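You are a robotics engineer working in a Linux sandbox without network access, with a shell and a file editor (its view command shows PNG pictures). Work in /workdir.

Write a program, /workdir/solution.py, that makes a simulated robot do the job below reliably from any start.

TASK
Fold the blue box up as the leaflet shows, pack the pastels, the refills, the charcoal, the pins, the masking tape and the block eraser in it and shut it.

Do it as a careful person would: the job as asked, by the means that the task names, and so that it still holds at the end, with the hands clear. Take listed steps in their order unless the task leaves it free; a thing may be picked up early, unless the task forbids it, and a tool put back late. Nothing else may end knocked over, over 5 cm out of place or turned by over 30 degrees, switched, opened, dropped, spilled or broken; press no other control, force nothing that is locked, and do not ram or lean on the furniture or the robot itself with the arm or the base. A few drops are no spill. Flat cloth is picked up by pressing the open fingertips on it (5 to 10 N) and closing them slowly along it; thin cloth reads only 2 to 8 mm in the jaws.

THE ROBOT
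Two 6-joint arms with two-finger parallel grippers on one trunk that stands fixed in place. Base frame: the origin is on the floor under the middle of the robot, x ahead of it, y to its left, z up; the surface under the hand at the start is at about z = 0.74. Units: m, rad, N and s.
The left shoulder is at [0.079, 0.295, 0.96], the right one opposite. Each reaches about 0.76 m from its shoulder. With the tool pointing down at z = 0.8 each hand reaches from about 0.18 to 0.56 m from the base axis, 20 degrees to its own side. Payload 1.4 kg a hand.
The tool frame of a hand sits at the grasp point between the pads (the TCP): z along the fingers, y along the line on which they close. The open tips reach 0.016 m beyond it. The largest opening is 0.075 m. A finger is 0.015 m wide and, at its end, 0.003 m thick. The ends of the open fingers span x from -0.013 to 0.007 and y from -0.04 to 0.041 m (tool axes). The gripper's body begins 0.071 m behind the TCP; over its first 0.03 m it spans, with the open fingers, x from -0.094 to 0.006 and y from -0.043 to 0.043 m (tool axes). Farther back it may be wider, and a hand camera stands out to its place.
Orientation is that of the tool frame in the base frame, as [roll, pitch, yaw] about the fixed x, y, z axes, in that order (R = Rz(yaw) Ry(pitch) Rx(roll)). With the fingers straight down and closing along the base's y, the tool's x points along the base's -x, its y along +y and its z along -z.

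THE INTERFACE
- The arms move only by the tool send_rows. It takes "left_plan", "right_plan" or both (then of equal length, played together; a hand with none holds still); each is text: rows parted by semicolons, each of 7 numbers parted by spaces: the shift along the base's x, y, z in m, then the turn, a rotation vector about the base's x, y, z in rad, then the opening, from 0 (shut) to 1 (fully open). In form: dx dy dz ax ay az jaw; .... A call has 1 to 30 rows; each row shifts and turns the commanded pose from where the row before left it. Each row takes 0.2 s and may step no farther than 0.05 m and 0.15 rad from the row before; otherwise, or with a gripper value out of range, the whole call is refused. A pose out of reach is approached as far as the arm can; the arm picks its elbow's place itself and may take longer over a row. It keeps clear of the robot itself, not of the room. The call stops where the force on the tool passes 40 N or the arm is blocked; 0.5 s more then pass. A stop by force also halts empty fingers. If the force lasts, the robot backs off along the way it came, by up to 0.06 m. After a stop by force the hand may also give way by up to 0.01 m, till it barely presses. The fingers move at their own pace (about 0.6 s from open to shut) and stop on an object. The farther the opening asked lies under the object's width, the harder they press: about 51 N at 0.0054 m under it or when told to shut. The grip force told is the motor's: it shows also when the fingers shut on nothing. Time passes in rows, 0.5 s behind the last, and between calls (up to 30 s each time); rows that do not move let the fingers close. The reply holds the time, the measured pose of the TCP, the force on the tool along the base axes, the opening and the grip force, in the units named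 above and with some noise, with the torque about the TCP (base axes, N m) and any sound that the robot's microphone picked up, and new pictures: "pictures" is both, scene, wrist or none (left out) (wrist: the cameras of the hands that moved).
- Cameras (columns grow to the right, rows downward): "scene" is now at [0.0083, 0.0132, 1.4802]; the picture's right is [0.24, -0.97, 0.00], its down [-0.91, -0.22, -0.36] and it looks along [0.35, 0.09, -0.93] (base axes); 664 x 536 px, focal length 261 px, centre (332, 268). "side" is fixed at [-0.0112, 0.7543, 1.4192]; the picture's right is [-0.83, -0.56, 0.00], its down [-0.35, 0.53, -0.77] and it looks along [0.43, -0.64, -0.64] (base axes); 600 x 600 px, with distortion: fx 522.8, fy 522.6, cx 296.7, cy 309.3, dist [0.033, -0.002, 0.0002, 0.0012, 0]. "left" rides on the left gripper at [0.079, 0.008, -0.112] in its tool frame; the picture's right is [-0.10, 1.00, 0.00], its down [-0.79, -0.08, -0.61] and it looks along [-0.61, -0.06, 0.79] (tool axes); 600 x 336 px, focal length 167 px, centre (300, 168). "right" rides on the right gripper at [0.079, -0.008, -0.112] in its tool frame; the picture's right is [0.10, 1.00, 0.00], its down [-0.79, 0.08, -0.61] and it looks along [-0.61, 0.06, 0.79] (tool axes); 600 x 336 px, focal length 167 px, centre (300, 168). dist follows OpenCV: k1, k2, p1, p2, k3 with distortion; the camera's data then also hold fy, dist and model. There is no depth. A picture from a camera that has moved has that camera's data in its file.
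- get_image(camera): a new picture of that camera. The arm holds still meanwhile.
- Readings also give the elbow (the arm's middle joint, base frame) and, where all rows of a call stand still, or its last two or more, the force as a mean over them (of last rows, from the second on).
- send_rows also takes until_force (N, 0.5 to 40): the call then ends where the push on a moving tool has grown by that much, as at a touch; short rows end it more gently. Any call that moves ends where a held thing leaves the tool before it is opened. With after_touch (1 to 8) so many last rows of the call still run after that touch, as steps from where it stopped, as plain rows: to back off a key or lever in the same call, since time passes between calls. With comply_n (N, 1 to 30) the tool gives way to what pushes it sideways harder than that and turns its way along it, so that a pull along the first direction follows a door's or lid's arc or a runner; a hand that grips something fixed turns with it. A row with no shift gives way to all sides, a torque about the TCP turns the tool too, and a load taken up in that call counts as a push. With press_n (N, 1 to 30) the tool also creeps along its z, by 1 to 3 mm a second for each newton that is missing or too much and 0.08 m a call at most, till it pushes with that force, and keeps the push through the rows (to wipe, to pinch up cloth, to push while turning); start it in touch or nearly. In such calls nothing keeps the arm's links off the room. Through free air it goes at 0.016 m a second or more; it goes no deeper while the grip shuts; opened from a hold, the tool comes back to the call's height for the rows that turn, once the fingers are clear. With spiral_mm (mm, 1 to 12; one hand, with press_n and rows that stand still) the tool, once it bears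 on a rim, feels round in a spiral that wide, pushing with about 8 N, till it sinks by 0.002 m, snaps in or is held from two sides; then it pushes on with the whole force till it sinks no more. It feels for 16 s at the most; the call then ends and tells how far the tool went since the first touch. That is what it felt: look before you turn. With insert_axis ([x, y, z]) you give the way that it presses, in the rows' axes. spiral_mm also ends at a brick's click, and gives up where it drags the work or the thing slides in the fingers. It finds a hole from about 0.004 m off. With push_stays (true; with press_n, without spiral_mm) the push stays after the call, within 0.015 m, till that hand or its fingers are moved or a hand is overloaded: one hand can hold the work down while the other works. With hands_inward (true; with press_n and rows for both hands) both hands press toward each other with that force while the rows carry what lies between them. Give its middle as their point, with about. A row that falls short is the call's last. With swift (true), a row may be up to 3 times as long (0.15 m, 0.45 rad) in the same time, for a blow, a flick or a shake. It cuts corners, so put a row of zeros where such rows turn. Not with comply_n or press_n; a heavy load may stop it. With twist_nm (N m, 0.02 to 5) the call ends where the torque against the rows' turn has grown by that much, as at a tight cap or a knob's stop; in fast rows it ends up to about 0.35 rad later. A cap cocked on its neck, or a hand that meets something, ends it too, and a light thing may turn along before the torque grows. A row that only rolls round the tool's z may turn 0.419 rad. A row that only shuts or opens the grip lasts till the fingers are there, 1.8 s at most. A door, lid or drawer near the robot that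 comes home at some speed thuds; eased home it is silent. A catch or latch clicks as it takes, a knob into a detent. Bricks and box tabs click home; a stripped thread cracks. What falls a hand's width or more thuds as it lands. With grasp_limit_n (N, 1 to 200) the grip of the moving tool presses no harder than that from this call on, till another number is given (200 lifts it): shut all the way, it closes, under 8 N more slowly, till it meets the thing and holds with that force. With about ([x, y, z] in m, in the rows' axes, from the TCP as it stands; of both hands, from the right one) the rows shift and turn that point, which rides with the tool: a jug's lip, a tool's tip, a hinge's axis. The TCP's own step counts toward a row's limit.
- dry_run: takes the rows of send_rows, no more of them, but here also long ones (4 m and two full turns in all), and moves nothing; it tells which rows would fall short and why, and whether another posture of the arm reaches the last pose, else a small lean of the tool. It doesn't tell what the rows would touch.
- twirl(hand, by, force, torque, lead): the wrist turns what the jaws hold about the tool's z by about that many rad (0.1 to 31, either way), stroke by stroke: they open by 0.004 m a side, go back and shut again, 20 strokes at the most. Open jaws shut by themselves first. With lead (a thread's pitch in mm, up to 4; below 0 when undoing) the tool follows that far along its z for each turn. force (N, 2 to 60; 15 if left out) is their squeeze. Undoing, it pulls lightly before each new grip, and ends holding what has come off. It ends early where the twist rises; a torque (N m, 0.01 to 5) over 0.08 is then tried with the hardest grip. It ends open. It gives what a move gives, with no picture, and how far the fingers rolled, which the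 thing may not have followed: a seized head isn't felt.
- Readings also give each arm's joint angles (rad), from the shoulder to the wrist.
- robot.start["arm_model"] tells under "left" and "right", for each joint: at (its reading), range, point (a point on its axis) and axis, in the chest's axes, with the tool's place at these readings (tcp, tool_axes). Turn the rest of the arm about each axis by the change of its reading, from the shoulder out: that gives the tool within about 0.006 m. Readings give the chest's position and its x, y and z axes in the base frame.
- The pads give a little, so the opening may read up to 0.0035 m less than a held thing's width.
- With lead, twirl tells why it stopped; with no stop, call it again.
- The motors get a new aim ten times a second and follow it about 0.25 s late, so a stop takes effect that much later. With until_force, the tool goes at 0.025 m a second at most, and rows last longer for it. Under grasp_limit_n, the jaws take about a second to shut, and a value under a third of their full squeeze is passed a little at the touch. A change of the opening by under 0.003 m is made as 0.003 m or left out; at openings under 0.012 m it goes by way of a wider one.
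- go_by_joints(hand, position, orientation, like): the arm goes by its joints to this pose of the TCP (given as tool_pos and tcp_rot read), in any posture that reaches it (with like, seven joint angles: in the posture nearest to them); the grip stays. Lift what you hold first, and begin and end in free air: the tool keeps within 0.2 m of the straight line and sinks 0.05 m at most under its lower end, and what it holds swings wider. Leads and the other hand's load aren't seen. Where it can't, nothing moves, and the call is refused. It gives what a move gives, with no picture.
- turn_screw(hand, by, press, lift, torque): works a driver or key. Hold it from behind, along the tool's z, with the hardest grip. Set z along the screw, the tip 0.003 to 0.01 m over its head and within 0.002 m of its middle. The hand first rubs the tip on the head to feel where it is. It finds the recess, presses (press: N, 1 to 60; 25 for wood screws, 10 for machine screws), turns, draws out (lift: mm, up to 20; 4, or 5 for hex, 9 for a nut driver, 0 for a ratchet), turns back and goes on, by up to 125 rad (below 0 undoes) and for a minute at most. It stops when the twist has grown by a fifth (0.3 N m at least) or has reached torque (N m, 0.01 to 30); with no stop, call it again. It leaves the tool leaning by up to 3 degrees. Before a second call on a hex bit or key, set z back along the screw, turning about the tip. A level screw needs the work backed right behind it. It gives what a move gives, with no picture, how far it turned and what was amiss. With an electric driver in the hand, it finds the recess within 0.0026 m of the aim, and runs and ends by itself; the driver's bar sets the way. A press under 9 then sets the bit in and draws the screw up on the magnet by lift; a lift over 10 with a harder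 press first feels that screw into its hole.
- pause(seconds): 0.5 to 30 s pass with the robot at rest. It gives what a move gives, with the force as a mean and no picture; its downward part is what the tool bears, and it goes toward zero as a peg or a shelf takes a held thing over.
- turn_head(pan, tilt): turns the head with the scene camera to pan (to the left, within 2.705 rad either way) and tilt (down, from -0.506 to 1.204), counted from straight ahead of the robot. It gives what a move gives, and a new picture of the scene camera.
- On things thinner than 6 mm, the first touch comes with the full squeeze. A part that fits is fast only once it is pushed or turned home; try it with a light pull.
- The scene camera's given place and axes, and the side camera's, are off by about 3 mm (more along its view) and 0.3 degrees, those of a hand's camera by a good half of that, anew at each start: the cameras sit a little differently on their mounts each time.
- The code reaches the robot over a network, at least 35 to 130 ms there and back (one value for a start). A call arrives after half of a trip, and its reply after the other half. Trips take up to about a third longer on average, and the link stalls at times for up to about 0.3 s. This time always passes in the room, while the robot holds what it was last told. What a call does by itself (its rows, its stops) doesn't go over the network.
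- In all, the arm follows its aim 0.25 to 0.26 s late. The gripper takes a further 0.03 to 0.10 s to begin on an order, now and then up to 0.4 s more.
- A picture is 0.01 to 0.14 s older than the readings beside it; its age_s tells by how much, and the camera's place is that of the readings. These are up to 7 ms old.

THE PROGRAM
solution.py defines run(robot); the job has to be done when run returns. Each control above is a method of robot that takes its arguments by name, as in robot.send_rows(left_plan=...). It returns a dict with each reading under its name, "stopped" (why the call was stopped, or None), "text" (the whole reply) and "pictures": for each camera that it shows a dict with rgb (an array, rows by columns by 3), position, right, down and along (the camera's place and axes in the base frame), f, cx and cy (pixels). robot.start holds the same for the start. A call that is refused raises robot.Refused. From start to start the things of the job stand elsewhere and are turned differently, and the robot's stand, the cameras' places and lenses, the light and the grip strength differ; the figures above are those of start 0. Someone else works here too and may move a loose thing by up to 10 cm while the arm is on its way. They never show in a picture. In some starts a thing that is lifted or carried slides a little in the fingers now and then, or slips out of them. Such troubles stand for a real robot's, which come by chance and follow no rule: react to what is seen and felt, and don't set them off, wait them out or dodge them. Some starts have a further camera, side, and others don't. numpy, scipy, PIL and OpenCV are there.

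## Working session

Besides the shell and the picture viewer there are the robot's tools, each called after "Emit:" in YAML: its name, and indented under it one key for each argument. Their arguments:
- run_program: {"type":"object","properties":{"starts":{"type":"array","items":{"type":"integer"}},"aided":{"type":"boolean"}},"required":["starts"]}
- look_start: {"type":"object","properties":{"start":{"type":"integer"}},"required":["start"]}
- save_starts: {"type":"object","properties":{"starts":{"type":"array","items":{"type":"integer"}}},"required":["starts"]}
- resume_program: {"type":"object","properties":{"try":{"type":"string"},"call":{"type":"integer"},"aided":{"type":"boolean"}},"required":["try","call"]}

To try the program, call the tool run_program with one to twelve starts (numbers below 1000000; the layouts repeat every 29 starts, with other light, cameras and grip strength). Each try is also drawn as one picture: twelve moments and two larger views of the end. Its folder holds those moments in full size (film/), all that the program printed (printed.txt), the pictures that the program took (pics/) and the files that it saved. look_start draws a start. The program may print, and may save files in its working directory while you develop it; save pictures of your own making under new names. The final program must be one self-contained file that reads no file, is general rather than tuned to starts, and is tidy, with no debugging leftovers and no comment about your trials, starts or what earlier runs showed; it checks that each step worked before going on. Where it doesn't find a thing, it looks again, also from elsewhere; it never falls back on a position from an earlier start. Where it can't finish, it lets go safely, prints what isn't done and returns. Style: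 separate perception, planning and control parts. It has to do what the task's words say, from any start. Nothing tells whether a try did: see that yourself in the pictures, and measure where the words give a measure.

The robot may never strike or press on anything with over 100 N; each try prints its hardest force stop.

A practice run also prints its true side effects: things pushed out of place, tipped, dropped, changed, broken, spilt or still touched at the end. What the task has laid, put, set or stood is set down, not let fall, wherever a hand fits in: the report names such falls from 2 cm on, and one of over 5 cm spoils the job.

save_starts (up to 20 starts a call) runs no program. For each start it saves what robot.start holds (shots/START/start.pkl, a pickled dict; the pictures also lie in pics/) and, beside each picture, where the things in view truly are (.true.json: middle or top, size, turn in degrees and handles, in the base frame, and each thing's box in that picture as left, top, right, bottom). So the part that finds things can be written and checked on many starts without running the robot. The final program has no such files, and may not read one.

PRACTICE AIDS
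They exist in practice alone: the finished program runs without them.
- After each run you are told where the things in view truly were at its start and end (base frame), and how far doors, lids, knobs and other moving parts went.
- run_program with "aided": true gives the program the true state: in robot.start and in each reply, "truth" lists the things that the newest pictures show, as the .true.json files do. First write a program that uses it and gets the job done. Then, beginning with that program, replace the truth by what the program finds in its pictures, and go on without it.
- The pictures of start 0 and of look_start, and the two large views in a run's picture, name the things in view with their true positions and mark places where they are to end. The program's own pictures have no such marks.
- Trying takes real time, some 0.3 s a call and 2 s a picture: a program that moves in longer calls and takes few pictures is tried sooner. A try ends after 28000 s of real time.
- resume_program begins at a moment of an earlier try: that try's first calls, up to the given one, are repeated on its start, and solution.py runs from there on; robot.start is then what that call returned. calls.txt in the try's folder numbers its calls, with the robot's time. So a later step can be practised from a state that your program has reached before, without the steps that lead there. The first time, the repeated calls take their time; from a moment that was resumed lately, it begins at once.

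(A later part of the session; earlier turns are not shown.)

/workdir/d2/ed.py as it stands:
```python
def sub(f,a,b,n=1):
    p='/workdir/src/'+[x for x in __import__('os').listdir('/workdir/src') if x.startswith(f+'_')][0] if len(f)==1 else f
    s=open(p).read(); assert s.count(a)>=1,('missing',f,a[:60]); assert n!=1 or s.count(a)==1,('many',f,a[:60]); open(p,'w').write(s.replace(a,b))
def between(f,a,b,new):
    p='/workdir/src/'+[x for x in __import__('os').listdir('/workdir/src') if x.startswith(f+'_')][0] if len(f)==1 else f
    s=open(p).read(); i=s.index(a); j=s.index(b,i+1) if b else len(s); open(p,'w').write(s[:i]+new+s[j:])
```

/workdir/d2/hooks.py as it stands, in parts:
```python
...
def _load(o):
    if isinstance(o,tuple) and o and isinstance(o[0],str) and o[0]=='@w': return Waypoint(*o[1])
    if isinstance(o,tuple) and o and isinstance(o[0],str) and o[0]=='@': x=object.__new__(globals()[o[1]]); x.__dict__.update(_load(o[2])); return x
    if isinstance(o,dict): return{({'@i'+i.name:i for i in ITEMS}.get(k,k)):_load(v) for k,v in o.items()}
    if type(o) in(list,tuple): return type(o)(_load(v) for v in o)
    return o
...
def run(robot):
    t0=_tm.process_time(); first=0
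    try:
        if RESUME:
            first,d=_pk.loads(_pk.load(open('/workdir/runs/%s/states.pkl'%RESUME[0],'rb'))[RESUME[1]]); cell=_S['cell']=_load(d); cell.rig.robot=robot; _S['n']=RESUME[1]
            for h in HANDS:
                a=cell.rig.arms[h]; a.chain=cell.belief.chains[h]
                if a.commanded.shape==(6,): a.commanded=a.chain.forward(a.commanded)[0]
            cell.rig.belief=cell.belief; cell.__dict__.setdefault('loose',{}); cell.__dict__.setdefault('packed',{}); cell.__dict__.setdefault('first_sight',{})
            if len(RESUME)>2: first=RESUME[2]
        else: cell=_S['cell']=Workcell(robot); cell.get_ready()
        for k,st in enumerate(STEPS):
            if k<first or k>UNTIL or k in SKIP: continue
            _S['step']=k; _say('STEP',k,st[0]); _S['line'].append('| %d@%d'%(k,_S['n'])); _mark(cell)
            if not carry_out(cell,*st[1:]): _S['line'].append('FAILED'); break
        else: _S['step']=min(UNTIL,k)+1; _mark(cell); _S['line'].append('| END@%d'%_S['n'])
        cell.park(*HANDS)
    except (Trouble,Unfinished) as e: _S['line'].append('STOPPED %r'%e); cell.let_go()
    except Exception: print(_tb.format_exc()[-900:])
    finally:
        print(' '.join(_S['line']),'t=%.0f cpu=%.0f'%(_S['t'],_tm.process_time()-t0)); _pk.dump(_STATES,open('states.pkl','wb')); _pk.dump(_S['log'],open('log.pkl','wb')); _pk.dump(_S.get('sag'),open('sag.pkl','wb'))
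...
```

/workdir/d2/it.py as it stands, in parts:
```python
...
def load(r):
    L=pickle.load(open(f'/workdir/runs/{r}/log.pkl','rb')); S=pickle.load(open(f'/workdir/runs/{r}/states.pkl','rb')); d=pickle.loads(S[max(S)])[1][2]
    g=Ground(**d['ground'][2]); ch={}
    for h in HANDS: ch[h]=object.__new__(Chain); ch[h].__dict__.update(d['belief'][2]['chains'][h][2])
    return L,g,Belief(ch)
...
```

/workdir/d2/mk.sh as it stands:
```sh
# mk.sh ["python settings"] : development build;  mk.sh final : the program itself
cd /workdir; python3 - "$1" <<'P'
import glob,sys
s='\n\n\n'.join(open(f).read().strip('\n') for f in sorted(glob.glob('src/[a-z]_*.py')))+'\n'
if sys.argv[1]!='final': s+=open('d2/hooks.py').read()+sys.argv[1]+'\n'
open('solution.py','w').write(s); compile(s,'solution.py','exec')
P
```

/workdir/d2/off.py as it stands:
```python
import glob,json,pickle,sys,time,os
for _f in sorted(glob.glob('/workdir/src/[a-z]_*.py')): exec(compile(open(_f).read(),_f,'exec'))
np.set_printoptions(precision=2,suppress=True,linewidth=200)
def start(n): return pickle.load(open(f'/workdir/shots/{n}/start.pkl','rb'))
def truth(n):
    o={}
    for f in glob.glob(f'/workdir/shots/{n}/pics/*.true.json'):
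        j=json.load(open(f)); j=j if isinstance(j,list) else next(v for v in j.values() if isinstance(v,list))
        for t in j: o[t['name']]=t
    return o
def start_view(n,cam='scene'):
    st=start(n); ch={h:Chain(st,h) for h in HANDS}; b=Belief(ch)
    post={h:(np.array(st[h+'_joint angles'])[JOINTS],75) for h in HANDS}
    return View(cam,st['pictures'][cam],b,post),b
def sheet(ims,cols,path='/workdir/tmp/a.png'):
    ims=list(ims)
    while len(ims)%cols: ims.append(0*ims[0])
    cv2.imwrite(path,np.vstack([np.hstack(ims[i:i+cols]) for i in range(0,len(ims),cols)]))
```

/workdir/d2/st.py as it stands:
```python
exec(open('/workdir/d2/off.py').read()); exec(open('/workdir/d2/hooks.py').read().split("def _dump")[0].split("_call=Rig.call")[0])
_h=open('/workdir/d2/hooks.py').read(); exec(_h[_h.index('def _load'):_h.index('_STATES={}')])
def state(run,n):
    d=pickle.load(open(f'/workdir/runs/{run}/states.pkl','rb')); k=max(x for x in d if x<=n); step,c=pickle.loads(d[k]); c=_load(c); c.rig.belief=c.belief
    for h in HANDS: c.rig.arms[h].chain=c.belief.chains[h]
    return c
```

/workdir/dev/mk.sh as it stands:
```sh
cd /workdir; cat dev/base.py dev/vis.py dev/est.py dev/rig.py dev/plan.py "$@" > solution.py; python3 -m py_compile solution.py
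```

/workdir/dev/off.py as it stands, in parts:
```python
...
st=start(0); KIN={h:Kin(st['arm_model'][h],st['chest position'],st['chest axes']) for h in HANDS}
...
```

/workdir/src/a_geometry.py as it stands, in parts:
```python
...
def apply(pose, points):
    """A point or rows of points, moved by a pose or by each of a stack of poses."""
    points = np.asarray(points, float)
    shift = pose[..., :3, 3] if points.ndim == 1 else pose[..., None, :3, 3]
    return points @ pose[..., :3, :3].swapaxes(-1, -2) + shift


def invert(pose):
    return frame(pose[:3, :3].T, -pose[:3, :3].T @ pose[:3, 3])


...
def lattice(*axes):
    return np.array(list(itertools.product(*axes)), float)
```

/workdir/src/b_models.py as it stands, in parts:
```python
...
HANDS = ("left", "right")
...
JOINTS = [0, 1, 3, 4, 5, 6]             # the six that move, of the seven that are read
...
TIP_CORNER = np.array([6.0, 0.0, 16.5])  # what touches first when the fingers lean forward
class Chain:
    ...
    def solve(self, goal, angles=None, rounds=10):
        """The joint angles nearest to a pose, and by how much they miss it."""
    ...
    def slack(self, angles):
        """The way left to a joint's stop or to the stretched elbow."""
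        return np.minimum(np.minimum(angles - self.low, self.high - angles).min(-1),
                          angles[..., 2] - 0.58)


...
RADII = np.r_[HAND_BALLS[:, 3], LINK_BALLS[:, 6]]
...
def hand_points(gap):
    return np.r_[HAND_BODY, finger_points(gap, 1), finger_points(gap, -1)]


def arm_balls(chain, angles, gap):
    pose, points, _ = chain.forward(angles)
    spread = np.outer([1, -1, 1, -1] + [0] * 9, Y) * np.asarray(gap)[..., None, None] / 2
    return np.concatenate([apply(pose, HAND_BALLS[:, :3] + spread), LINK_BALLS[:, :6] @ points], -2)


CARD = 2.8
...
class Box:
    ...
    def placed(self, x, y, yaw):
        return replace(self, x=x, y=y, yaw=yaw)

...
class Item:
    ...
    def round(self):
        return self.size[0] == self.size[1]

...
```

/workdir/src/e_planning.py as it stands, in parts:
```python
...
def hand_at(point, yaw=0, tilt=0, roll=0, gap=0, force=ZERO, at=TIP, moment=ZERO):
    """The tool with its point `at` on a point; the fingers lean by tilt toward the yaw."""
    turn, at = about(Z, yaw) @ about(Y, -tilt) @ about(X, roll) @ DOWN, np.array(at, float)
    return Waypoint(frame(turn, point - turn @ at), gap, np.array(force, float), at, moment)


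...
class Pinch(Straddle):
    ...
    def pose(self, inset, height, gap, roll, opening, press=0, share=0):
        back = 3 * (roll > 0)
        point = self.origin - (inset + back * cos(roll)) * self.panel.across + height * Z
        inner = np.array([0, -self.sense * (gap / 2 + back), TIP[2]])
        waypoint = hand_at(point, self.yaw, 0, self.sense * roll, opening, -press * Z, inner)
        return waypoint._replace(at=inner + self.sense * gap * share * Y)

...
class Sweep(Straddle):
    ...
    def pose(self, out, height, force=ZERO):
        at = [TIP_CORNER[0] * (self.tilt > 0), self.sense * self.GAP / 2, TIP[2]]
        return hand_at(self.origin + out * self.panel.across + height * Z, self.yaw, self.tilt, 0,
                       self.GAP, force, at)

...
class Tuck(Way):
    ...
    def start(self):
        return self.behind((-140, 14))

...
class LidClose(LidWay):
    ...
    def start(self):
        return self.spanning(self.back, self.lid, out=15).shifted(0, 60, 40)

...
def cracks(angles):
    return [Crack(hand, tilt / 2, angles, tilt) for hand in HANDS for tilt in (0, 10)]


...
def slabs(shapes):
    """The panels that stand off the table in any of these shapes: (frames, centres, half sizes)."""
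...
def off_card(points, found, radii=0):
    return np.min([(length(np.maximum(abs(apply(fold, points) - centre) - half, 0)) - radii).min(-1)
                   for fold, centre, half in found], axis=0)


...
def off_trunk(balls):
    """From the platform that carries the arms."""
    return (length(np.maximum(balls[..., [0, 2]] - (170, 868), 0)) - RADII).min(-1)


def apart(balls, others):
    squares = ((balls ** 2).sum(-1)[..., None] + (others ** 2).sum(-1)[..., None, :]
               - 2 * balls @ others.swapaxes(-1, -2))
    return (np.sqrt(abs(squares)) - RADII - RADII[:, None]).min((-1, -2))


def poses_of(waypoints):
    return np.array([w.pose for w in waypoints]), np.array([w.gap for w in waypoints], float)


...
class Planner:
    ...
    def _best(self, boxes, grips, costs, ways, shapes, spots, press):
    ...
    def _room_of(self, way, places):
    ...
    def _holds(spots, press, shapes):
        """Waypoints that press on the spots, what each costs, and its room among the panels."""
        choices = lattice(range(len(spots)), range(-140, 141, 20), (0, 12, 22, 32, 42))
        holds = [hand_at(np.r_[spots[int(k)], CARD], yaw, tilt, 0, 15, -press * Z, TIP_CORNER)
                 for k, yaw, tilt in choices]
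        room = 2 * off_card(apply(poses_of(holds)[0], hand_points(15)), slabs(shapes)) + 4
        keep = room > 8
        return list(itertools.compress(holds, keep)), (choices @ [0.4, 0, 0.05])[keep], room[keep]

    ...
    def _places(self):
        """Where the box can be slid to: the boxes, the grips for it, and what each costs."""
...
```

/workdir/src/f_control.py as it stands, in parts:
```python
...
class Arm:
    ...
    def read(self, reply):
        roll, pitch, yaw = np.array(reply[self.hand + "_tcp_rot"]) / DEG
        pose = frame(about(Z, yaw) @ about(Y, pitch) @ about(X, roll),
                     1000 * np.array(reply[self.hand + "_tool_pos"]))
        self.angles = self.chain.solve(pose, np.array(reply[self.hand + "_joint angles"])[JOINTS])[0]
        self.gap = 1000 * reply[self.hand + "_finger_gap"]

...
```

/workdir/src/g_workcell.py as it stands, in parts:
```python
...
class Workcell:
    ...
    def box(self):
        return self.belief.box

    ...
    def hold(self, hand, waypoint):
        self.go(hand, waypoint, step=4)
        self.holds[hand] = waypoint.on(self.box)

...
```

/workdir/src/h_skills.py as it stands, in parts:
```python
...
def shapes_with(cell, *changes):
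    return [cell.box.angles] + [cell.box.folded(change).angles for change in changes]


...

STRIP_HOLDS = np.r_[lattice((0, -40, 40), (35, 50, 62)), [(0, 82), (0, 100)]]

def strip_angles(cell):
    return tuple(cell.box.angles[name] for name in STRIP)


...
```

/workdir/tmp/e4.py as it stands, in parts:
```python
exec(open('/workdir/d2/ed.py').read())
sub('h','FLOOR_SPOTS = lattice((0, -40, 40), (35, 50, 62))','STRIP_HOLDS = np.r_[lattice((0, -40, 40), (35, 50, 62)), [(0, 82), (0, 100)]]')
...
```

```bash
cd /workdir; export OMP_NUM_THREADS=1 OPENBLAS_NUM_THREADS=1; cat > tmp/q1.py <<'E'
exec(open('/workdir/d2/st.py').read())
c=state('108_start146',255); P=c.planner
ways=cracks(strip_angles(c)); shapes=shapes_with(c)
spots=np.array([(0,62),(0,66),(-40,62),(40,62)])
choices=lattice(range(len(spots)),range(-180,181,10),(0,12,22,32,42,50,57))
holds=[hand_at(np.r_[spots[int(k)],CARD],yaw,tilt,0,15,-23*Z,TIP_CORNER) for k,yaw,tilt in choices]
poses=poses_of(holds)[0]
card=2*off_card(apply(poses,hand_points(15)),slabs(shapes))+4
for place in [(375,-75,0),(365,-65,4),(365,-90,24),(435,-105,0),(420,-50,10)]:
    pl=c.box.placed(*place).pose
    r,balls=P._room_of(ways[0],pl[None])
    ang,miss=P.chains['left'].solve(pl@poses); ob=arm_balls(P.as_read['left'],ang,15)
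    sl=150*P.chains['left'].slack(ang); ot=off_trunk(ob); ap=apart(ob[:,None],balls[0]); 
    links=2*off_card(apply(invert(pl),ob[:,8:]),slabs(shapes),RADII[8:])+4
    tot=np.min([card,sl,ot-5,ap.min(1)-12,links],0); tot[miss>.5]=-99
    print(place,'way room %.0f'%r[0])
    for k in np.argsort(-tot)[:5]: print('  ',spots[int(choices[k][0])],choices[k][1:],'card %.0f slack %.0f trunk %.0f apart %.0f (key %d) links %.0f'%(card[k],sl[k],ot[k],ap[k].min(),ap[k].argmin(),links[k]), ap[k].round())
E
python3 tmp/q1.py
```

```text
(375, -75, 0) way room -99
   [40 62] [-130.   57.] card 4 slack 4 trunk 51 apart -76 (key 12) links 111 [-52. -53. -53. -55. -60. -68. -72. -69. -57. -59. -70. -75. -76. -74. -71.]
   [40 62] [-120.   57.] card 4 slack 48 trunk 65 apart -82 (key 13) links 85 [-53. -52. -53. -54. -61. -69. -73. -69. -57. -59. -69. -80. -80. -82. -81.]
   [40 62] [-130.   50.] card 4 slack 21 trunk 59 apart -82 (key 12) links 112 [-56. -56. -56. -58. -64. -73. -76. -73. -61. -62. -73. -81. -82. -81. -79.]
   [-40  62] [ 0. 57.] card 4 slack 103 trunk -14 apart -84 (key 14) links 91 [-71. -78. -80. -81. -71. -72. -71. -71. -83. -77. -69. -77. -75. -81. -84.]
   [40 62] [-140.   42.] card 4 slack 4 trunk 54 apart -84 (key 12) links 116 [-60. -60. -61. -62. -68. -76. -80. -77. -65. -66. -77. -83. -84. -81. -78.]
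(365, -65, 4) way room -99
   [40 62] [-130.   57.] card 4 slack 18 trunk 63 apart -79 (key 12) links 109 [-54. -53. -54. -55. -61. -70. -73. -70. -58. -59. -70. -79. -79. -78. -77.]
   [40 62] [-120.   57.] card 4 slack 64 trunk 72 apart -83 (key 13) links 85 [-53. -52. -52. -54. -60. -68. -71. -68. -56. -58. -67. -81. -80. -83. -83.]
   [40 62] [-130.   50.] card 4 slack 34 trunk 68 apart -84 (key 13) links 110 [-56. -56. -56. -58. -64. -72. -75. -72. -60. -62. -72. -83. -83. -84. -82.]
   [-40  62] [20. 57.] card 4 slack 74 trunk -16 apart -84 (key 14) links 78 [-80. -77. -77. -78. -79. -78. -77. -78. -77. -78. -76. -83. -81. -84. -84.]
   [-40  62] [10. 57.] card 4 slack 85 trunk -24 apart -84 (key 14) links 90 [-74. -71. -71. -72. -74. -73. -72. -73. -71. -72. -71. -80. -79. -83. -84.]
(365, -90, 24) way room -99
   [-40  62] [-10.  57.] card 4 slack 82 trunk -30 apart -82 (key 14) links 90 [-77. -74. -74. -75. -75. -73. -73. -73. -73. -75. -71. -78. -77. -81. -82.]
   [-40  62] [-20.  57.] card 4 slack 89 trunk -30 apart -82 (key 14) links 96 [-72. -69. -69. -70. -71. -70. -70. -69. -69. -70. -68. -77. -75. -80. -82.]
   [-40  62] [ 0. 57.] card 4 slack 53 trunk -30 apart -83 (key 0) links 91 [-83. -80. -80. -81. -80. -78. -77. -77. -79. -80. -76. -80. -79. -80. -80.]
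   [-40  62] [-30.  57.] card 4 slack 103 trunk -30 apart -83 (key 14) links 95 [-70. -67. -67. -68. -69. -68. -68. -68. -67. -68. -66. -76. -74. -80. -83.]
   [40 62] [-150.   57.] card 4 slack 33 trunk 68 apart -83 (key 11) links 102 [-66. -65. -65. -66. -70. -76. -78. -76. -67. -68. -75. -83. -83. -83. -81.]
(435, -105, 0) way room -99
   [-40  62] [-20.  50.] card 4 slack 152 trunk 58 apart -76 (key 14) links 94 [-71. -68. -68. -70. -73. -76. -75. -75. -70. -72. -73. -61. -51. -58. -76.]
   [-40  62] [-30.  50.] card 4 slack 144 trunk 69 apart -76 (key 14) links 94 [-69. -66. -66. -68. -72. -74. -75. -74. -68. -70. -72. -61. -66. -58. -76.]
   [-40  62] [-40.  42.] card 4 slack 162 trunk 87 apart -76 (key 14) links 98 [-67. -64. -64. -66. -70. -74. -74. -73. -67. -68. -72. -72. -69. -66. -76.]
   [-40  62] [-30.  42.] card 4 slack 165 trunk 74 apart -76 (key 14) links 99 [-68. -66. -66. -68. -71. -74. -75. -74. -68. -70. -73. -67. -64. -59. -76.]
   [-40  62] [-50.  42.] card 4 slack 162 trunk 87 apart -76 (key 14) links 99 [-65. -63. -63. -65. -69. -73. -74. -73. -66. -67. -71. -72. -69. -72. -76.]
(420, -50, 10) way room -99
   [40 62] [-130.   57.] card 4 slack 25 trunk 56 apart -79 (key 12) links 107 [-56. -56. -56. -58. -63. -71. -74. -71. -60. -62. -72. -79. -79. -79. -77.]
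   [-40  62] [ 0. 57.] card 4 slack 96 trunk 22 apart -82 (key 14) links 92 [-74. -76. -76. -72. -74. -74. -73. -73. -71. -72. -71. -76. -74. -80. -82.]
   [-40  62] [-10.  57.] card 4 slack 113 trunk 20 apart -82 (key 14) links 89 [-71. -80. -81. -78. -72. -72. -71. -72. -78. -72. -70. -76. -73. -80. -82.]
   [-40  62] [10. 57.] card 4 slack 85 trunk 28 apart -83 (key 14) links 90 [-78. -75. -75. -76. -78. -77. -76. -76. -75. -76. -74. -78. -77. -81. -83.]
   [-40  62] [-20.  50.] card 4 slack 125 trunk 25 apart -83 (key 14) links 95 [-67. -64. -64. -66. -76. -70. -69. -69. -72. -76. -67. -75. -73. -80. -83.]
```

```bash
cd /workdir; export OMP_NUM_THREADS=1 OPENBLAS_NUM_THREADS=1; sed -i 's/ways\[0\]/ways[2]/; s/\[:5\]/[:4]/' tmp/q1.py; python3 tmp/q1.py
```

```text
(375, -75, 0) way room 28
   [ 0 66] [-70.  57.] card 43 slack 113 trunk 88 apart 44 (key 12) links 34 [251. 235. 223. 208. 186. 129. 105. 127. 181. 154. 106.  48.  44.  46.  59.]
   [ 0 66] [-60.  57.] card 30 slack 104 trunk 69 apart 48 (key 12) links 55 [248. 233. 220. 205. 176. 120.  97. 118. 178. 151.  98.  50.  48.  49.  53.]
   [ 0 62] [-70.  57.] card 38 slack 114 trunk 88 apart 40 (key 12) links 42 [247. 231. 219. 204. 182. 125. 101. 123. 177. 150. 103.  44.  40.  43.  56.]
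   [ 0 62] [-60.  57.] card 25 slack 106 trunk 70 apart 45 (key 12) links 62 [245. 229. 216. 201. 173. 117.  93. 115. 174. 147.  94.  47.  45.  46.  51.]
(365, -65, 4) way room 28
   [ 0 66] [-70.  57.] card 43 slack 97 trunk 68 apart 44 (key 12) links 34 [250. 235. 222. 207. 185. 128. 104. 126. 180. 153. 106.  48.  44.  46.  59.]
   [ 0 66] [-60.  57.] card 30 slack 90 trunk 51 apart 48 (key 12) links 55 [248. 232. 220. 205. 175. 120.  96. 118. 178. 151.  97.  51.  48.  50.  53.]
   [ 0 62] [-70.  57.] card 38 slack 99 trunk 68 apart 40 (key 12) links 42 [246. 231. 218. 203. 181. 125. 101. 122. 176. 149. 102.  45.  40.  43.  56.]
   [ 0 62] [-60.  57.] card 25 slack 92 trunk 51 apart 45 (key 12) links 63 [244. 228. 216. 201. 172. 116.  93. 114. 174. 147.  93.  48.  45.  47.  51.]
(365, -90, 24) way room 16
   [ 0 62] [-80.  57.] card 43 slack 95 trunk 38 apart 46 (key 12) links 30 [247. 232. 219. 204. 187. 131. 107. 129. 178. 151. 108.  51.  46.  49.  61.]
   [ 0 62] [-90.  57.] card 45 slack 100 trunk 53 apart 39 (key 12) links 27 [249. 234. 222. 207. 187. 129. 104. 126. 180. 153. 105.  45.  39.  42.  55.]
   [ 0 62] [-70.  57.] card 38 slack 95 trunk 28 apart 51 (key 13) links 43 [244. 229. 217. 202. 178. 123.  99. 121. 175. 148. 100.  57.  52.  51.  57.]
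   [ 0 66] [-80.  57.] card 36 slack 93 trunk 37 apart 49 (key 12) links 23 [251. 236. 223. 208. 190. 135. 111. 133. 182. 155. 112.  54.  49.  53.  64.]
(435, -105, 0) way room 28
   [ 0 66] [-70.  57.] card 43 slack 151 trunk 82 apart 49 (key 12) links 34 [251. 235. 223. 208. 186. 130. 106. 128. 181. 154. 107.  53.  49.  52.  60.]
   [ 0 62] [-70.  57.] card 38 slack 152 trunk 82 apart 45 (key 12) links 41 [247. 232. 219. 204. 182. 126. 102. 124. 177. 150. 103.  50.  45.  48.  57.]
   [ 0 66] [-60.  57.] card 30 slack 140 trunk 83 apart 54 (key 14) links 55 [248. 233. 220. 205. 177. 121.  97. 119. 179. 152.  98.  56.  54.  55.  54.]
   [ 0 62] [-80.  57.] card 43 slack 128 trunk 81 apart 38 (key 12) links 29 [250. 234. 222. 207. 191. 134. 110. 132. 180. 153. 112.  43.  38.  45.  62.]
(420, -50, 10) way room 28
   [ 0 66] [-70.  57.] card 43 slack 114 trunk 87 apart 48 (key 12) links 35 [248. 233. 220. 205. 183. 127. 104. 125. 179. 152. 105.  53.  48.  51.  59.]
   [ 0 62] [-70.  57.] card 38 slack 116 trunk 87 apart 45 (key 12) links 43 [245. 229. 216. 201. 179. 124. 100. 122. 175. 148. 101.  49.  45.  47.  56.]
   [ 0 66] [-60.  57.] card 30 slack 107 trunk 80 apart 54 (key 14) links 56 [246. 230. 218. 203. 174. 119.  96. 117. 176. 149.  96.  57.  54.  54.  54.]
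   [ 0 62] [-80.  57.] card 43 slack 126 trunk 87 apart 38 (key 12) links 31 [247. 231. 219. 204. 188. 132. 108. 130. 177. 150. 109.  43.  38.  43.  61.]
```

```bash
cd /workdir; export OMP_NUM_THREADS=1 OPENBLAS_NUM_THREADS=1; cat > tmp/e5.py <<'E'
exec(open('/workdir/d2/ed.py').read())
sub('e','range(-140, 141, 20), (0, 12, 22, 32, 42))','range(-140, 141, 14), (0, 12, 22, 32, 42, 51))')
sub('h','STRIP_HOLDS = np.r_[lattice((0, -40, 40), (35, 50, 62)), [(0, 82), (0, 100)]]','STRIP_HOLDS = lattice((0, -40, 40), (35, 50, 62))      # on the floor, which else would tip up')
E
python3 tmp/e5.py; cat d2/off.py; cat > tmp/q1.py <<'E'
exec(open('/workdir/d2/st.py').read())
import time
for run,n in [('108_start145',282),('108_start146',255),('108_start143',237),('108_start148',252),('108_start137',321),('108_start121',224),('108_start122',217),('108_start123',266),('106_start116',372),('106_start117',300)]:
    c=state(run,n); P=c.planner; out=[]; t=time.time()
    for spots in (STRIP_HOLDS,):
        ways=cracks(strip_angles(c)); 
        a=P._best([c.box],[None],[0],ways,shapes_with(c),spots,23); b=P._best(*P._places(),ways,shapes_with(c),spots,23)
        out.append('%.0f/%.0f at %s h%s tilt %.0f'%(a.room,b.room,b.box and (round(b.box.x),round(b.box.y),round(b.box.yaw)),b.hold and apply(b.hold.pose,TIP_CORNER)[:2].round(),b.hold and np.degrees(np.arccos(-b.hold.pose[2,2])) or 0))
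    print(run,'box %.0f %.0f %.0f'%(c.box.x,c.box.y,c.box.yaw),len(P._places()[0]),out,'%.1f'%(time.time()-t))
E
python3 tmp/q1.py
```

```text
import glob,json,pickle,sys,time,os
for _f in sorted(glob.glob('/workdir/src/[a-z]_*.py')): exec(compile(open(_f).read(),_f,'exec'))
np.set_printoptions(precision=2,suppress=True,linewidth=200)
def start(n): return pickle.load(open(f'/workdir/shots/{n}/start.pkl','rb'))
def truth(n):
    o={}
    for f in glob.glob(f'/workdir/shots/{n}/pics/*.true.json'):
        j=json.load(open(f)); j=j if isinstance(j,list) else next(v for v in j.values() if isinstance(v,list))
        for t in j: o[t['name']]=t
    return o
def start_view(n,cam='scene'):
    st=start(n); ch={h:Chain(st,h) for h in HANDS}; b=Belief(ch)
    post={h:(np.array(st[h+'_joint angles'])[JOINTS],75) for h in HANDS}
    return View(cam,st['pictures'][cam],b,post),b
def sheet(ims,cols,path='/workdir/tmp/a.png'):
    ims=list(ims)
    while len(ims)%cols: ims.append(0*ims[0])
    cv2.imwrite(path,np.vstack([np.hstack(ims[i:i+cols]) for i in range(0,len(ims),cols)]))
108_start145 box 417 53 -8 464 ['-99/19 at (405, -15, 24) h[ 0. 62.] tilt 51'] 7.7
108_start146 box 365 -65 4 688 ['17/20 at (385, -90, 16) h[ 0. 62.] tilt 51'] 13.7
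108_start143 box 359 74 -8 415 ['-99/20 at (395, 45, 24) h[ 0. 62.] tilt 51'] 5.8
108_start148 box 378 -15 -2 854 ['8/20 at (375, -75, 8) h[ 0. 62.] tilt 51'] 18.8
108_start137 box 364 -28 3 755 ['20/20 at (375, -45, 0) h[ 0. 62.] tilt 51'] 10.0
108_start121 box 359 -37 -6 699 ['20/20 at (375, -75, 0) h[ 0. 62.] tilt 51'] 16.2
108_start122 box 393 -10 -6 904 ['0/19 at (365, -30, 8) h[ 0. 62.] tilt 51'] 9.1
108_start123 box 398 -18 -16 1338 ['-4/20 at (375, -75, 8) h[ 0. 62.] tilt 51'] 30.3
106_start116 box 373 -6 2 451 ['9/20 at (405, 0, 24) h[ 0. 62.] tilt 51'] 6.1
106_start117 box 378 -91 -0 627 ['18/20 at (375, -90, 8) h[ 0. 62.] tilt 51'] 13.4
```

```bash
cd /workdir; python3 - <<'E'
s=open('d2/hooks.py').read()
s=s.replace("""    t0=_tm.process_time(); first=0
    try:
""","""    global RESUME
    t0=_tm.process_time(); first=0
    if isinstance(RESUME,list):
        def _d(r):
            c=_load(_pk.loads(_pk.load(open('/workdir/runs/%s/states.pkl'%r[0],'rb'))[r[1]])[1])
            return sum(abs(c.rig.arms[h].angles-np.array(robot.start[h+'_joint angles'])[JOINTS]).sum() for h in HANDS)
        RESUME=min(RESUME,key=_d)
    try:
""")
open('d2/hooks.py','w').write(s)
E
cat > tmp/x1.py <<'E'
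RESUME=[('108_start146',255,8),('108_start121',224,8),('108_start145',282,8),('108_start143',237,8)]; UNTIL=8; WATCH=('crack_strip','tuck_strip'); CAMS=('scene',)
E
bash d2/mk.sh "$(cat tmp/x1.py)"; python3 -c "import solution" && echo ok
```

```text
ok
```

Emit:
resume_program:
  try: "108_start146"
  call: 255
  aided: true

```text
start 146: the program ran to its end; ended at 737 s after 104 calls; force stops 0; side effects: none; picture: runs/110_start146/film.png
truly, at the start (base frame, m): blue box middle [0.463, -0.062, 0.741], turned 42.0 degrees; pastels middle [0.514, 0.29, 0.753], turned 92.0 degrees; blue box inside top [0.462, -0.06, 0.743], turned 42.0 degrees; refills middle [0.359, -0.353, 0.753], turned 174.0 degrees; charcoal middle [0.429, 0.293, 0.753], turned 82.0 degrees; pins middle [0.344, -0.437, 0.753], turned 164.0 degrees; masking tape middle [0.344, 0.295, 0.754], turned 91.0 degrees; block eraser middle [0.329, -0.52, 0.753], turned 173.0 degrees; blue box left side middle [0.373, -0.141, 0.741], turned to 0.0 degrees (shut 90.0, open 0.0); blue box left front ear middle [0.44, -0.216, 0.741], turned to -0.0 degrees (shut 90.0, open 0.0); blue box left back ear middle [0.309, -0.069, 0.741], turned to 0.0 degrees (shut 90.0, open 0.0); blue box front wall middle [0.528, -0.135, 0.741], turned to -0.0 degrees (shut 90.0, open 0.0); felt pad middle [0.429, 0.293, 0.742], turned 88.0 degrees; blue box wall top middle [0.546, -0.155, 0.741], turned to -0.0 degrees (shut 90.0, open 0.0); blue box back wall middle [0.398, 0.011, 0.741], turned to -0.0 degrees (shut 90.0, open 0.0); blue box inner wall middle [0.563, -0.175, 0.741], turned to -0.0 degrees (shut 90.0, open 0.0)
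truly, at the end (base frame, m): blue box middle [0.364, -0.057, 0.742], turned 5.0 degrees; pastels middle [0.515, 0.299, 0.753], turned 89.0 degrees; blue box inside top [0.363, -0.055, 0.743], turned 5.0 degrees; refills middle [0.359, -0.353, 0.753], turned 174.0 degrees; charcoal middle [0.431, 0.306, 0.753], turned 79.0 degrees; pins middle [0.344, -0.437, 0.753], turned 164.0 degrees; masking tape middle [0.346, 0.312, 0.754], turned 89.0 degrees; block eraser middle [0.329, -0.52, 0.753], turned 173.0 degrees; cork pad middle [0.344, -0.437, 0.742], turned 170.0 degrees; felt pad middle [0.431, 0.308, 0.742], turned 85.0 degrees; blue box lid flap middle [0.34, 0.22, 0.742], turned to 0.1 degrees (shut 90.0, open 0.0); blue box left front ear middle [0.302, -0.133, 0.765], turned to 89.6 degrees (shut 90.0, open 0.0); blue box wall top middle [0.37, -0.128, 0.789], turned to 88.5 degrees (shut 90.0, open 0.0); blue box front wall middle [0.37, -0.131, 0.765], turned to 89.4 degrees (shut 90.0, open 0.0); blue box left lid wing middle [0.238, 0.126, 0.742], turned to 0.2 degrees (shut 90.0, open 0.0); blue box inner wall middle [0.369, -0.124, 0.766], turned to 90.6 degrees (shut 90.0, open 0.0)
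truly, parts that move: blue box left side turns from 90 (shut) to 0 (open) degrees: 0 at the start, 0 to 89.1 on the way, 89.1 at the end; blue box left front ear turns from 90 (shut) to 0 (open) degrees: -0 at the start, -0 to 97.2 on the way, 89.6 at the end; blue box left back ear turns from 90 (shut) to 0 (open) degrees: 0 at the start, 0 to 102.2 on the way, 90.2 at the end; blue box front wall turns from 90 (shut) to 0 (open) degrees: -0 at the start, -0 to 90.5 on the way, 89.4 at the end; blue box wall top turns from 90 (shut) to 0 (open) degrees: -0 at the start, -5.8 to 109.6 on the way, 88.5 at the end; blue box back wall turns from 90 (shut) to 0 (open) degrees: -0 at the start, -0 to 1.2 on the way, 0.1 at the end; blue box inner wall turns from 90 (shut) to 0 (open) degrees: -0 at the start, -0 to 113.2 on the way, 90.6 at the end; blue box right front ear turns from 90 (shut) to 0 (open) degrees: 84.3 at the start, 83.8 to 94.3 on the way, 89.6 at the end
| 8@255 cr:31,76/59,6/25 tu:90,107/81,68/98 pr:90 | END@358 t=737 cpu=18
```

Emit:
resume_program:
  try: "108_start121"
  call: 224
  aided: true

```text
start 121: the program ran to its end; ended at 815 s after 209 calls; force stops 2, the hardest at 52 N; side effects: none; picture: runs/111_start121/film.png
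truly, at the start (base frame, m): blue box middle [0.441, -0.107, 0.741], turned 6.0 degrees; pastels middle [0.598, 0.316, 0.753], turned 93.0 degrees; blue box inside top [0.441, -0.105, 0.743], turned 6.0 degrees; refills middle [0.484, -0.518, 0.753], turned 32.0 degrees; charcoal middle [0.513, 0.318, 0.753], turned 83.0 degrees; pins middle [0.444, -0.443, 0.753], turned 22.0 degrees; masking tape middle [0.428, 0.32, 0.754], turned 92.0 degrees; block eraser middle [0.404, -0.368, 0.753], turned 31.0 degrees; blue box left front ear middle [0.332, -0.219, 0.741], turned to -0.0 degrees (shut 90.0, open 0.0); blue box wall top middle [0.454, -0.231, 0.741], turned to -0.0 degrees (shut 90.0, open 0.0); blue box inner wall middle [0.456, -0.257, 0.741], turned to 0.0 degrees (shut 90.0, open 0.0); blue box front wall middle [0.451, -0.204, 0.741], turned to -0.0 degrees (shut 90.0, open 0.0); blue box left side middle [0.321, -0.119, 0.741], turned to 0.0 degrees (shut 90.0, open 0.0); blue box right front ear middle [0.57, -0.194, 0.741], turned to -0.0 degrees (shut 90.0, open 0.0); cork pad middle [0.444, -0.443, 0.742], turned 28.0 degrees; blue box right side middle [0.56, -0.095, 0.741], turned to 0.0 degrees (shut 90.0, open 0.0)
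truly, at the end (base frame, m): blue box middle [0.362, -0.029, 0.742], turned -5.0 degrees; pastels middle [0.599, 0.319, 0.753], turned 89.0 degrees; blue box inside top [0.362, -0.027, 0.743], turned -5.0 degrees; refills middle [0.484, -0.518, 0.753], turned 32.0 degrees; charcoal middle [0.514, 0.326, 0.753], turned 79.0 degrees; pins middle [0.444, -0.443, 0.753], turned 22.0 degrees; masking tape middle [0.43, 0.332, 0.754], turned 88.0 degrees; block eraser middle [0.404, -0.368, 0.753], turned 31.0 degrees; cork pad middle [0.444, -0.443, 0.742], turned 28.0 degrees; blue box lid flap middle [0.387, 0.249, 0.742], turned to 0.1 degrees (shut 90.0, open 0.0); blue box left lid wing middle [0.27, 0.174, 0.742], turned to 0.2 degrees (shut 90.0, open 0.0); felt pad middle [0.514, 0.326, 0.742], turned 85.0 degrees; blue box lid middle [0.379, 0.161, 0.742], turned to -0.0 degrees (shut 90.0, open 0.0); blue box wall top middle [0.356, -0.099, 0.789], turned to 89.6 degrees (shut 90.0, open 0.0); rocker button middle [0.58, -0.53, 0.748], turned -90.0 degrees; blue box left front ear middle [0.289, -0.093, 0.765], turned to 89.6 degrees (shut 90.0, open 0.0)
truly, parts that move: blue box left front ear turns from 90 (shut) to 0 (open) degrees: -0 at the start, -21.9 to 145.8 on the way, 89.6 at the end; blue box wall top turns from 90 (shut) to 0 (open) degrees: -0 at the start, -6.2 to 98.7 on the way, 89.6 at the end; blue box inner wall turns from 90 (shut) to 0 (open) degrees: 0 at the start, -1.2 to 112 on the way, 89.6 at the end; blue box front wall turns from 90 (shut) to 0 (open) degrees: -0 at the start, -0.2 to 91.7 on the way, 89.4 at the end; blue box left side turns from 90 (shut) to 0 (open) degrees: 0 at the start, 0 to 146 on the way, 89.2 at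 the end; blue box right front ear turns from 90 (shut) to 0 (open) degrees: -0 at the start, -14.2 to 145.7 on the way, 89.6 at the end; blue box right side turns from 90 (shut) to 0 (open) degrees: 0 at the start, 0 to 143 on the way, 89.2 at the end; blue box lid flap turns from 90 (shut) to 0 (open) degrees: 0 at the start, 0 to 0.2 on the way, 0.1 at the end
| 8@224 cr:44,46,24 [Trouble stopped in row 15 (right hand): the force on the tool passed] tu:49,58/30,12/43 cr:45,47/52,29/25 tu:91,39/77,25/102 pr:90 | END@432 t=815 cpu=16
```

Emit:
resume_program:
  try: "108_start145"
  call: 282
  aided: true

```text
start 145: the program ran to its end; ended at 1094 s after 306 calls; force stops 2, the hardest at 40 N; side effects: none; picture: runs/112_start145/film.png
truly, at the start (base frame, m): blue box middle [0.448, -0.008, 0.741], turned 14.0 degrees; pastels middle [0.371, 0.411, 0.753], turned -77.0 degrees; blue box inside top [0.448, -0.006, 0.743], turned 14.0 degrees; refills middle [0.54, -0.273, 0.753], turned 94.0 degrees; charcoal middle [0.455, 0.424, 0.753], turned -87.0 degrees; pins middle [0.455, -0.273, 0.753], turned 84.0 degrees; masking tape middle [0.539, 0.437, 0.754], turned -78.0 degrees; block eraser middle [0.37, -0.273, 0.753], turned 93.0 degrees; blue box left front ear middle [0.356, -0.134, 0.741], turned to -0.0 degrees (shut 90.0, open 0.0); blue box left side middle [0.331, -0.037, 0.741], turned to 0.0 degrees (shut 90.0, open 0.0); blue box front wall middle [0.472, -0.103, 0.741], turned to -0.0 degrees (shut 90.0, open 0.0); blue box left back ear middle [0.308, 0.057, 0.741], turned to 0.0 degrees (shut 90.0, open 0.0); blue box wall top middle [0.478, -0.129, 0.741], turned to -0.0 degrees (shut 90.0, open 0.0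); blue box inner wall middle [0.485, -0.154, 0.741], turned to -0.0 degrees (shut 90.0, open 0.0); blue box back wall middle [0.424, 0.087, 0.741], turned to -0.0 degrees (shut 90.0, open 0.0); cork pad middle [0.455, -0.273, 0.742], turned 90.0 degrees
truly, at the end (base frame, m): blue box middle [0.419, -0.018, 0.742], turned 23.0 degrees; pastels middle [0.371, 0.416, 0.753], turned -78.0 degrees; blue box inside top [0.419, -0.017, 0.743], turned 23.0 degrees; refills middle [0.54, -0.273, 0.753], turned 94.0 degrees; charcoal middle [0.455, 0.427, 0.753], turned -88.0 degrees; pins middle [0.455, -0.273, 0.753], turned 84.0 degrees; masking tape middle [0.539, 0.439, 0.754], turned -80.0 degrees; block eraser middle [0.37, -0.273, 0.753], turned 93.0 degrees; felt pad middle [0.455, 0.428, 0.742], turned -83.0 degrees; blue box lid flap middle [0.311, 0.238, 0.742], turned to 0.1 degrees (shut 90.0, open 0.0); cork pad middle [0.455, -0.273, 0.742], turned 90.0 degrees; blue box lid middle [0.345, 0.157, 0.742], turned to -0.0 degrees (shut 90.0, open 0.0); blue box right lid wing middle [0.445, 0.202, 0.742], turned to 0.5 degrees (shut 90.0, open 0.0); blue box left lid wing middle [0.243, 0.117, 0.742], turned to 0.1 degrees (shut 90.0, open 0.0); blue box left front ear middle [0.385, -0.11, 0.766], turned to 89.6 degrees (shut 90.0, open 0.0)
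truly, parts that move: blue box left front ear turns from 90 (shut) to 0 (open) degrees: -0 at the start, -13.7 to 145.7 on the way, 89.6 at the end; blue box left side turns from 90 (shut) to 0 (open) degrees: 0 at the start, 0 to 142.7 on the way, 88.8 at the end; blue box front wall turns from 90 (shut) to 0 (open) degrees: -0 at the start, -0.2 to 90.6 on the way, 89.4 at the end; blue box left back ear turns from 90 (shut) to 0 (open) degrees: 0 at the start, -13.9 to 156.9 on the way, 90.4 at the end; blue box wall top turns from 90 (shut) to 0 (open) degrees: -0 at the start, -0 to 90.9 on the way, 82.7 at the end; blue box inner wall turns from 90 (shut) to 0 (open) degrees: -0 at the start, -1.7 to 120.7 on the way, 96.3 at the end; blue box back wall turns from 90 (shut) to 0 (open) degrees: -0 at the start, -0.8 to 2.3 on the way, 0 at the end; blue box lid flap turns from 90 (shut) to 0 (open) degrees: 0 at the start, 0 to 0.1 on the way, 0.1 at the end
| 8@282 cr:27,66/43,15/35 tu:54,21/31,83/72 cr:34,68/50,7/26 tu:79/90,6/76,103 [Trouble the inner wall is not between the fingers] cr:91,55/76,98/102 tu:91,4/78,8/101 pr:90 | END@587 t=1094 cpu=30
```

Emit:
resume_program:
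  try: "108_start143"
  call: 237
  aided: true

```text
start 143: the program ran to its end; ended at 698 s after 134 calls; force stops 0; side effects: none; picture: runs/113_start143/film.png
truly, at the start (base frame, m): blue box middle [0.437, 0.067, 0.741], turned -6.0 degrees; pastels middle [0.503, 0.459, 0.753], turned -117.0 degrees; blue box inside top [0.437, 0.068, 0.743], turned -6.0 degrees; refills middle [0.35, -0.376, 0.753], turned -4.0 degrees; charcoal middle [0.576, 0.414, 0.753], turned -127.0 degrees; pins middle [0.362, -0.291, 0.753], turned -14.0 degrees; masking tape middle [0.648, 0.37, 0.754], turned -118.0 degrees; block eraser middle [0.374, -0.207, 0.753], turned -5.0 degrees; blue box left back ear middle [0.328, 0.177, 0.741], turned to 0.0 degrees (shut 90.0, open 0.0); blue box left front ear middle [0.306, -0.019, 0.741], turned to -0.0 degrees (shut 90.0, open 0.0); blue box left side middle [0.317, 0.08, 0.741], turned to 0.0 degrees (shut 90.0, open 0.0); blue box left lid wing middle [0.349, 0.271, 0.741], turned to 0.0 degrees (shut 90.0, open 0.0); blue box back wall middle [0.448, 0.164, 0.741], turned to -0.0 degrees (shut 90.0, open 0.0); blue box inner wall middle [0.42, -0.083, 0.741], turned to 0.0 degrees (shut 90.0, open 0.0); blue box wall top middle [0.423, -0.057, 0.741], turned to -0.0 degrees (shut 90.0, open 0.0); blue box front wall middle [0.426, -0.03, 0.741], turned to -0.0 degrees (shut 90.0, open 0.0)
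truly, at the end (base frame, m): blue box middle [0.388, 0.06, 0.741], turned 23.0 degrees; pastels middle [0.503, 0.459, 0.753], turned -117.0 degrees; blue box inside top [0.387, 0.062, 0.743], turned 23.0 degrees; refills middle [0.35, -0.376, 0.753], turned -4.0 degrees; charcoal middle [0.576, 0.414, 0.753], turned -127.0 degrees; pins middle [0.362, -0.291, 0.753], turned -14.0 degrees; masking tape middle [0.648, 0.37, 0.754], turned -118.0 degrees; block eraser middle [0.374, -0.207, 0.753], turned -5.0 degrees; blue box lid flap middle [0.278, 0.316, 0.742], turned to 0.1 degrees (shut 90.0, open 0.0); cork pad middle [0.362, -0.291, 0.742], turned -8.0 degrees; blue box lid middle [0.313, 0.235, 0.742], turned to -0.0 degrees (shut 90.0, open 0.0); blue box right lid wing middle [0.412, 0.281, 0.742], turned to 0.4 degrees (shut 90.0, open 0.0); blue box left lid wing middle [0.21, 0.194, 0.742], turned to 0.1 degrees (shut 90.0, open 0.0); blue box back wall middle [0.349, 0.15, 0.742], turned to 0.0 degrees (shut 90.0, open 0.0); handset back shell middle [0.553, -0.59, 0.75], turned -90.0 degrees; felt pad middle [0.576, 0.414, 0.742], turned -121.0 degrees
truly, parts that move: blue box left back ear turns from 90 (shut) to 0 (open) degrees: 0 at the start, -16.4 to 157.1 on the way, 90.8 at the end; blue box left front ear turns from 90 (shut) to 0 (open) degrees: -0 at the start, -16.1 to 145.9 on the way, 89.6 at the end; blue box left side turns from 90 (shut) to 0 (open) degrees: 0 at the start, 0 to 143.7 on the way, 89.2 at the end; blue box left lid wing turns from 90 (shut) to 0 (open) degrees: 0 at the start, 0 to 0.2 on the way, 0.1 at the end; blue box back wall turns from 90 (shut) to 0 (open) degrees: -0 at the start, -3 to 1.7 on the way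, 0 at the end; blue box inner wall turns from 90 (shut) to 0 (open) degrees: 0 at the start, 0 to 114.3 on the way, 90.2 at the end; blue box wall top turns from 90 (shut) to 0 (open) degrees: -0 at the start, -0.3 to 88.9 on the way, 88.9 at the end; blue box front wall turns from 90 (shut) to 0 (open) degrees: -0 at the start, -0.5 to 90.3 on the way, 89.4 at the end
| 8@237 cr:22/28,69/42,21/42 tu:89,88/73,44/106 pr:89 | END@370 t=698 cpu=13
```

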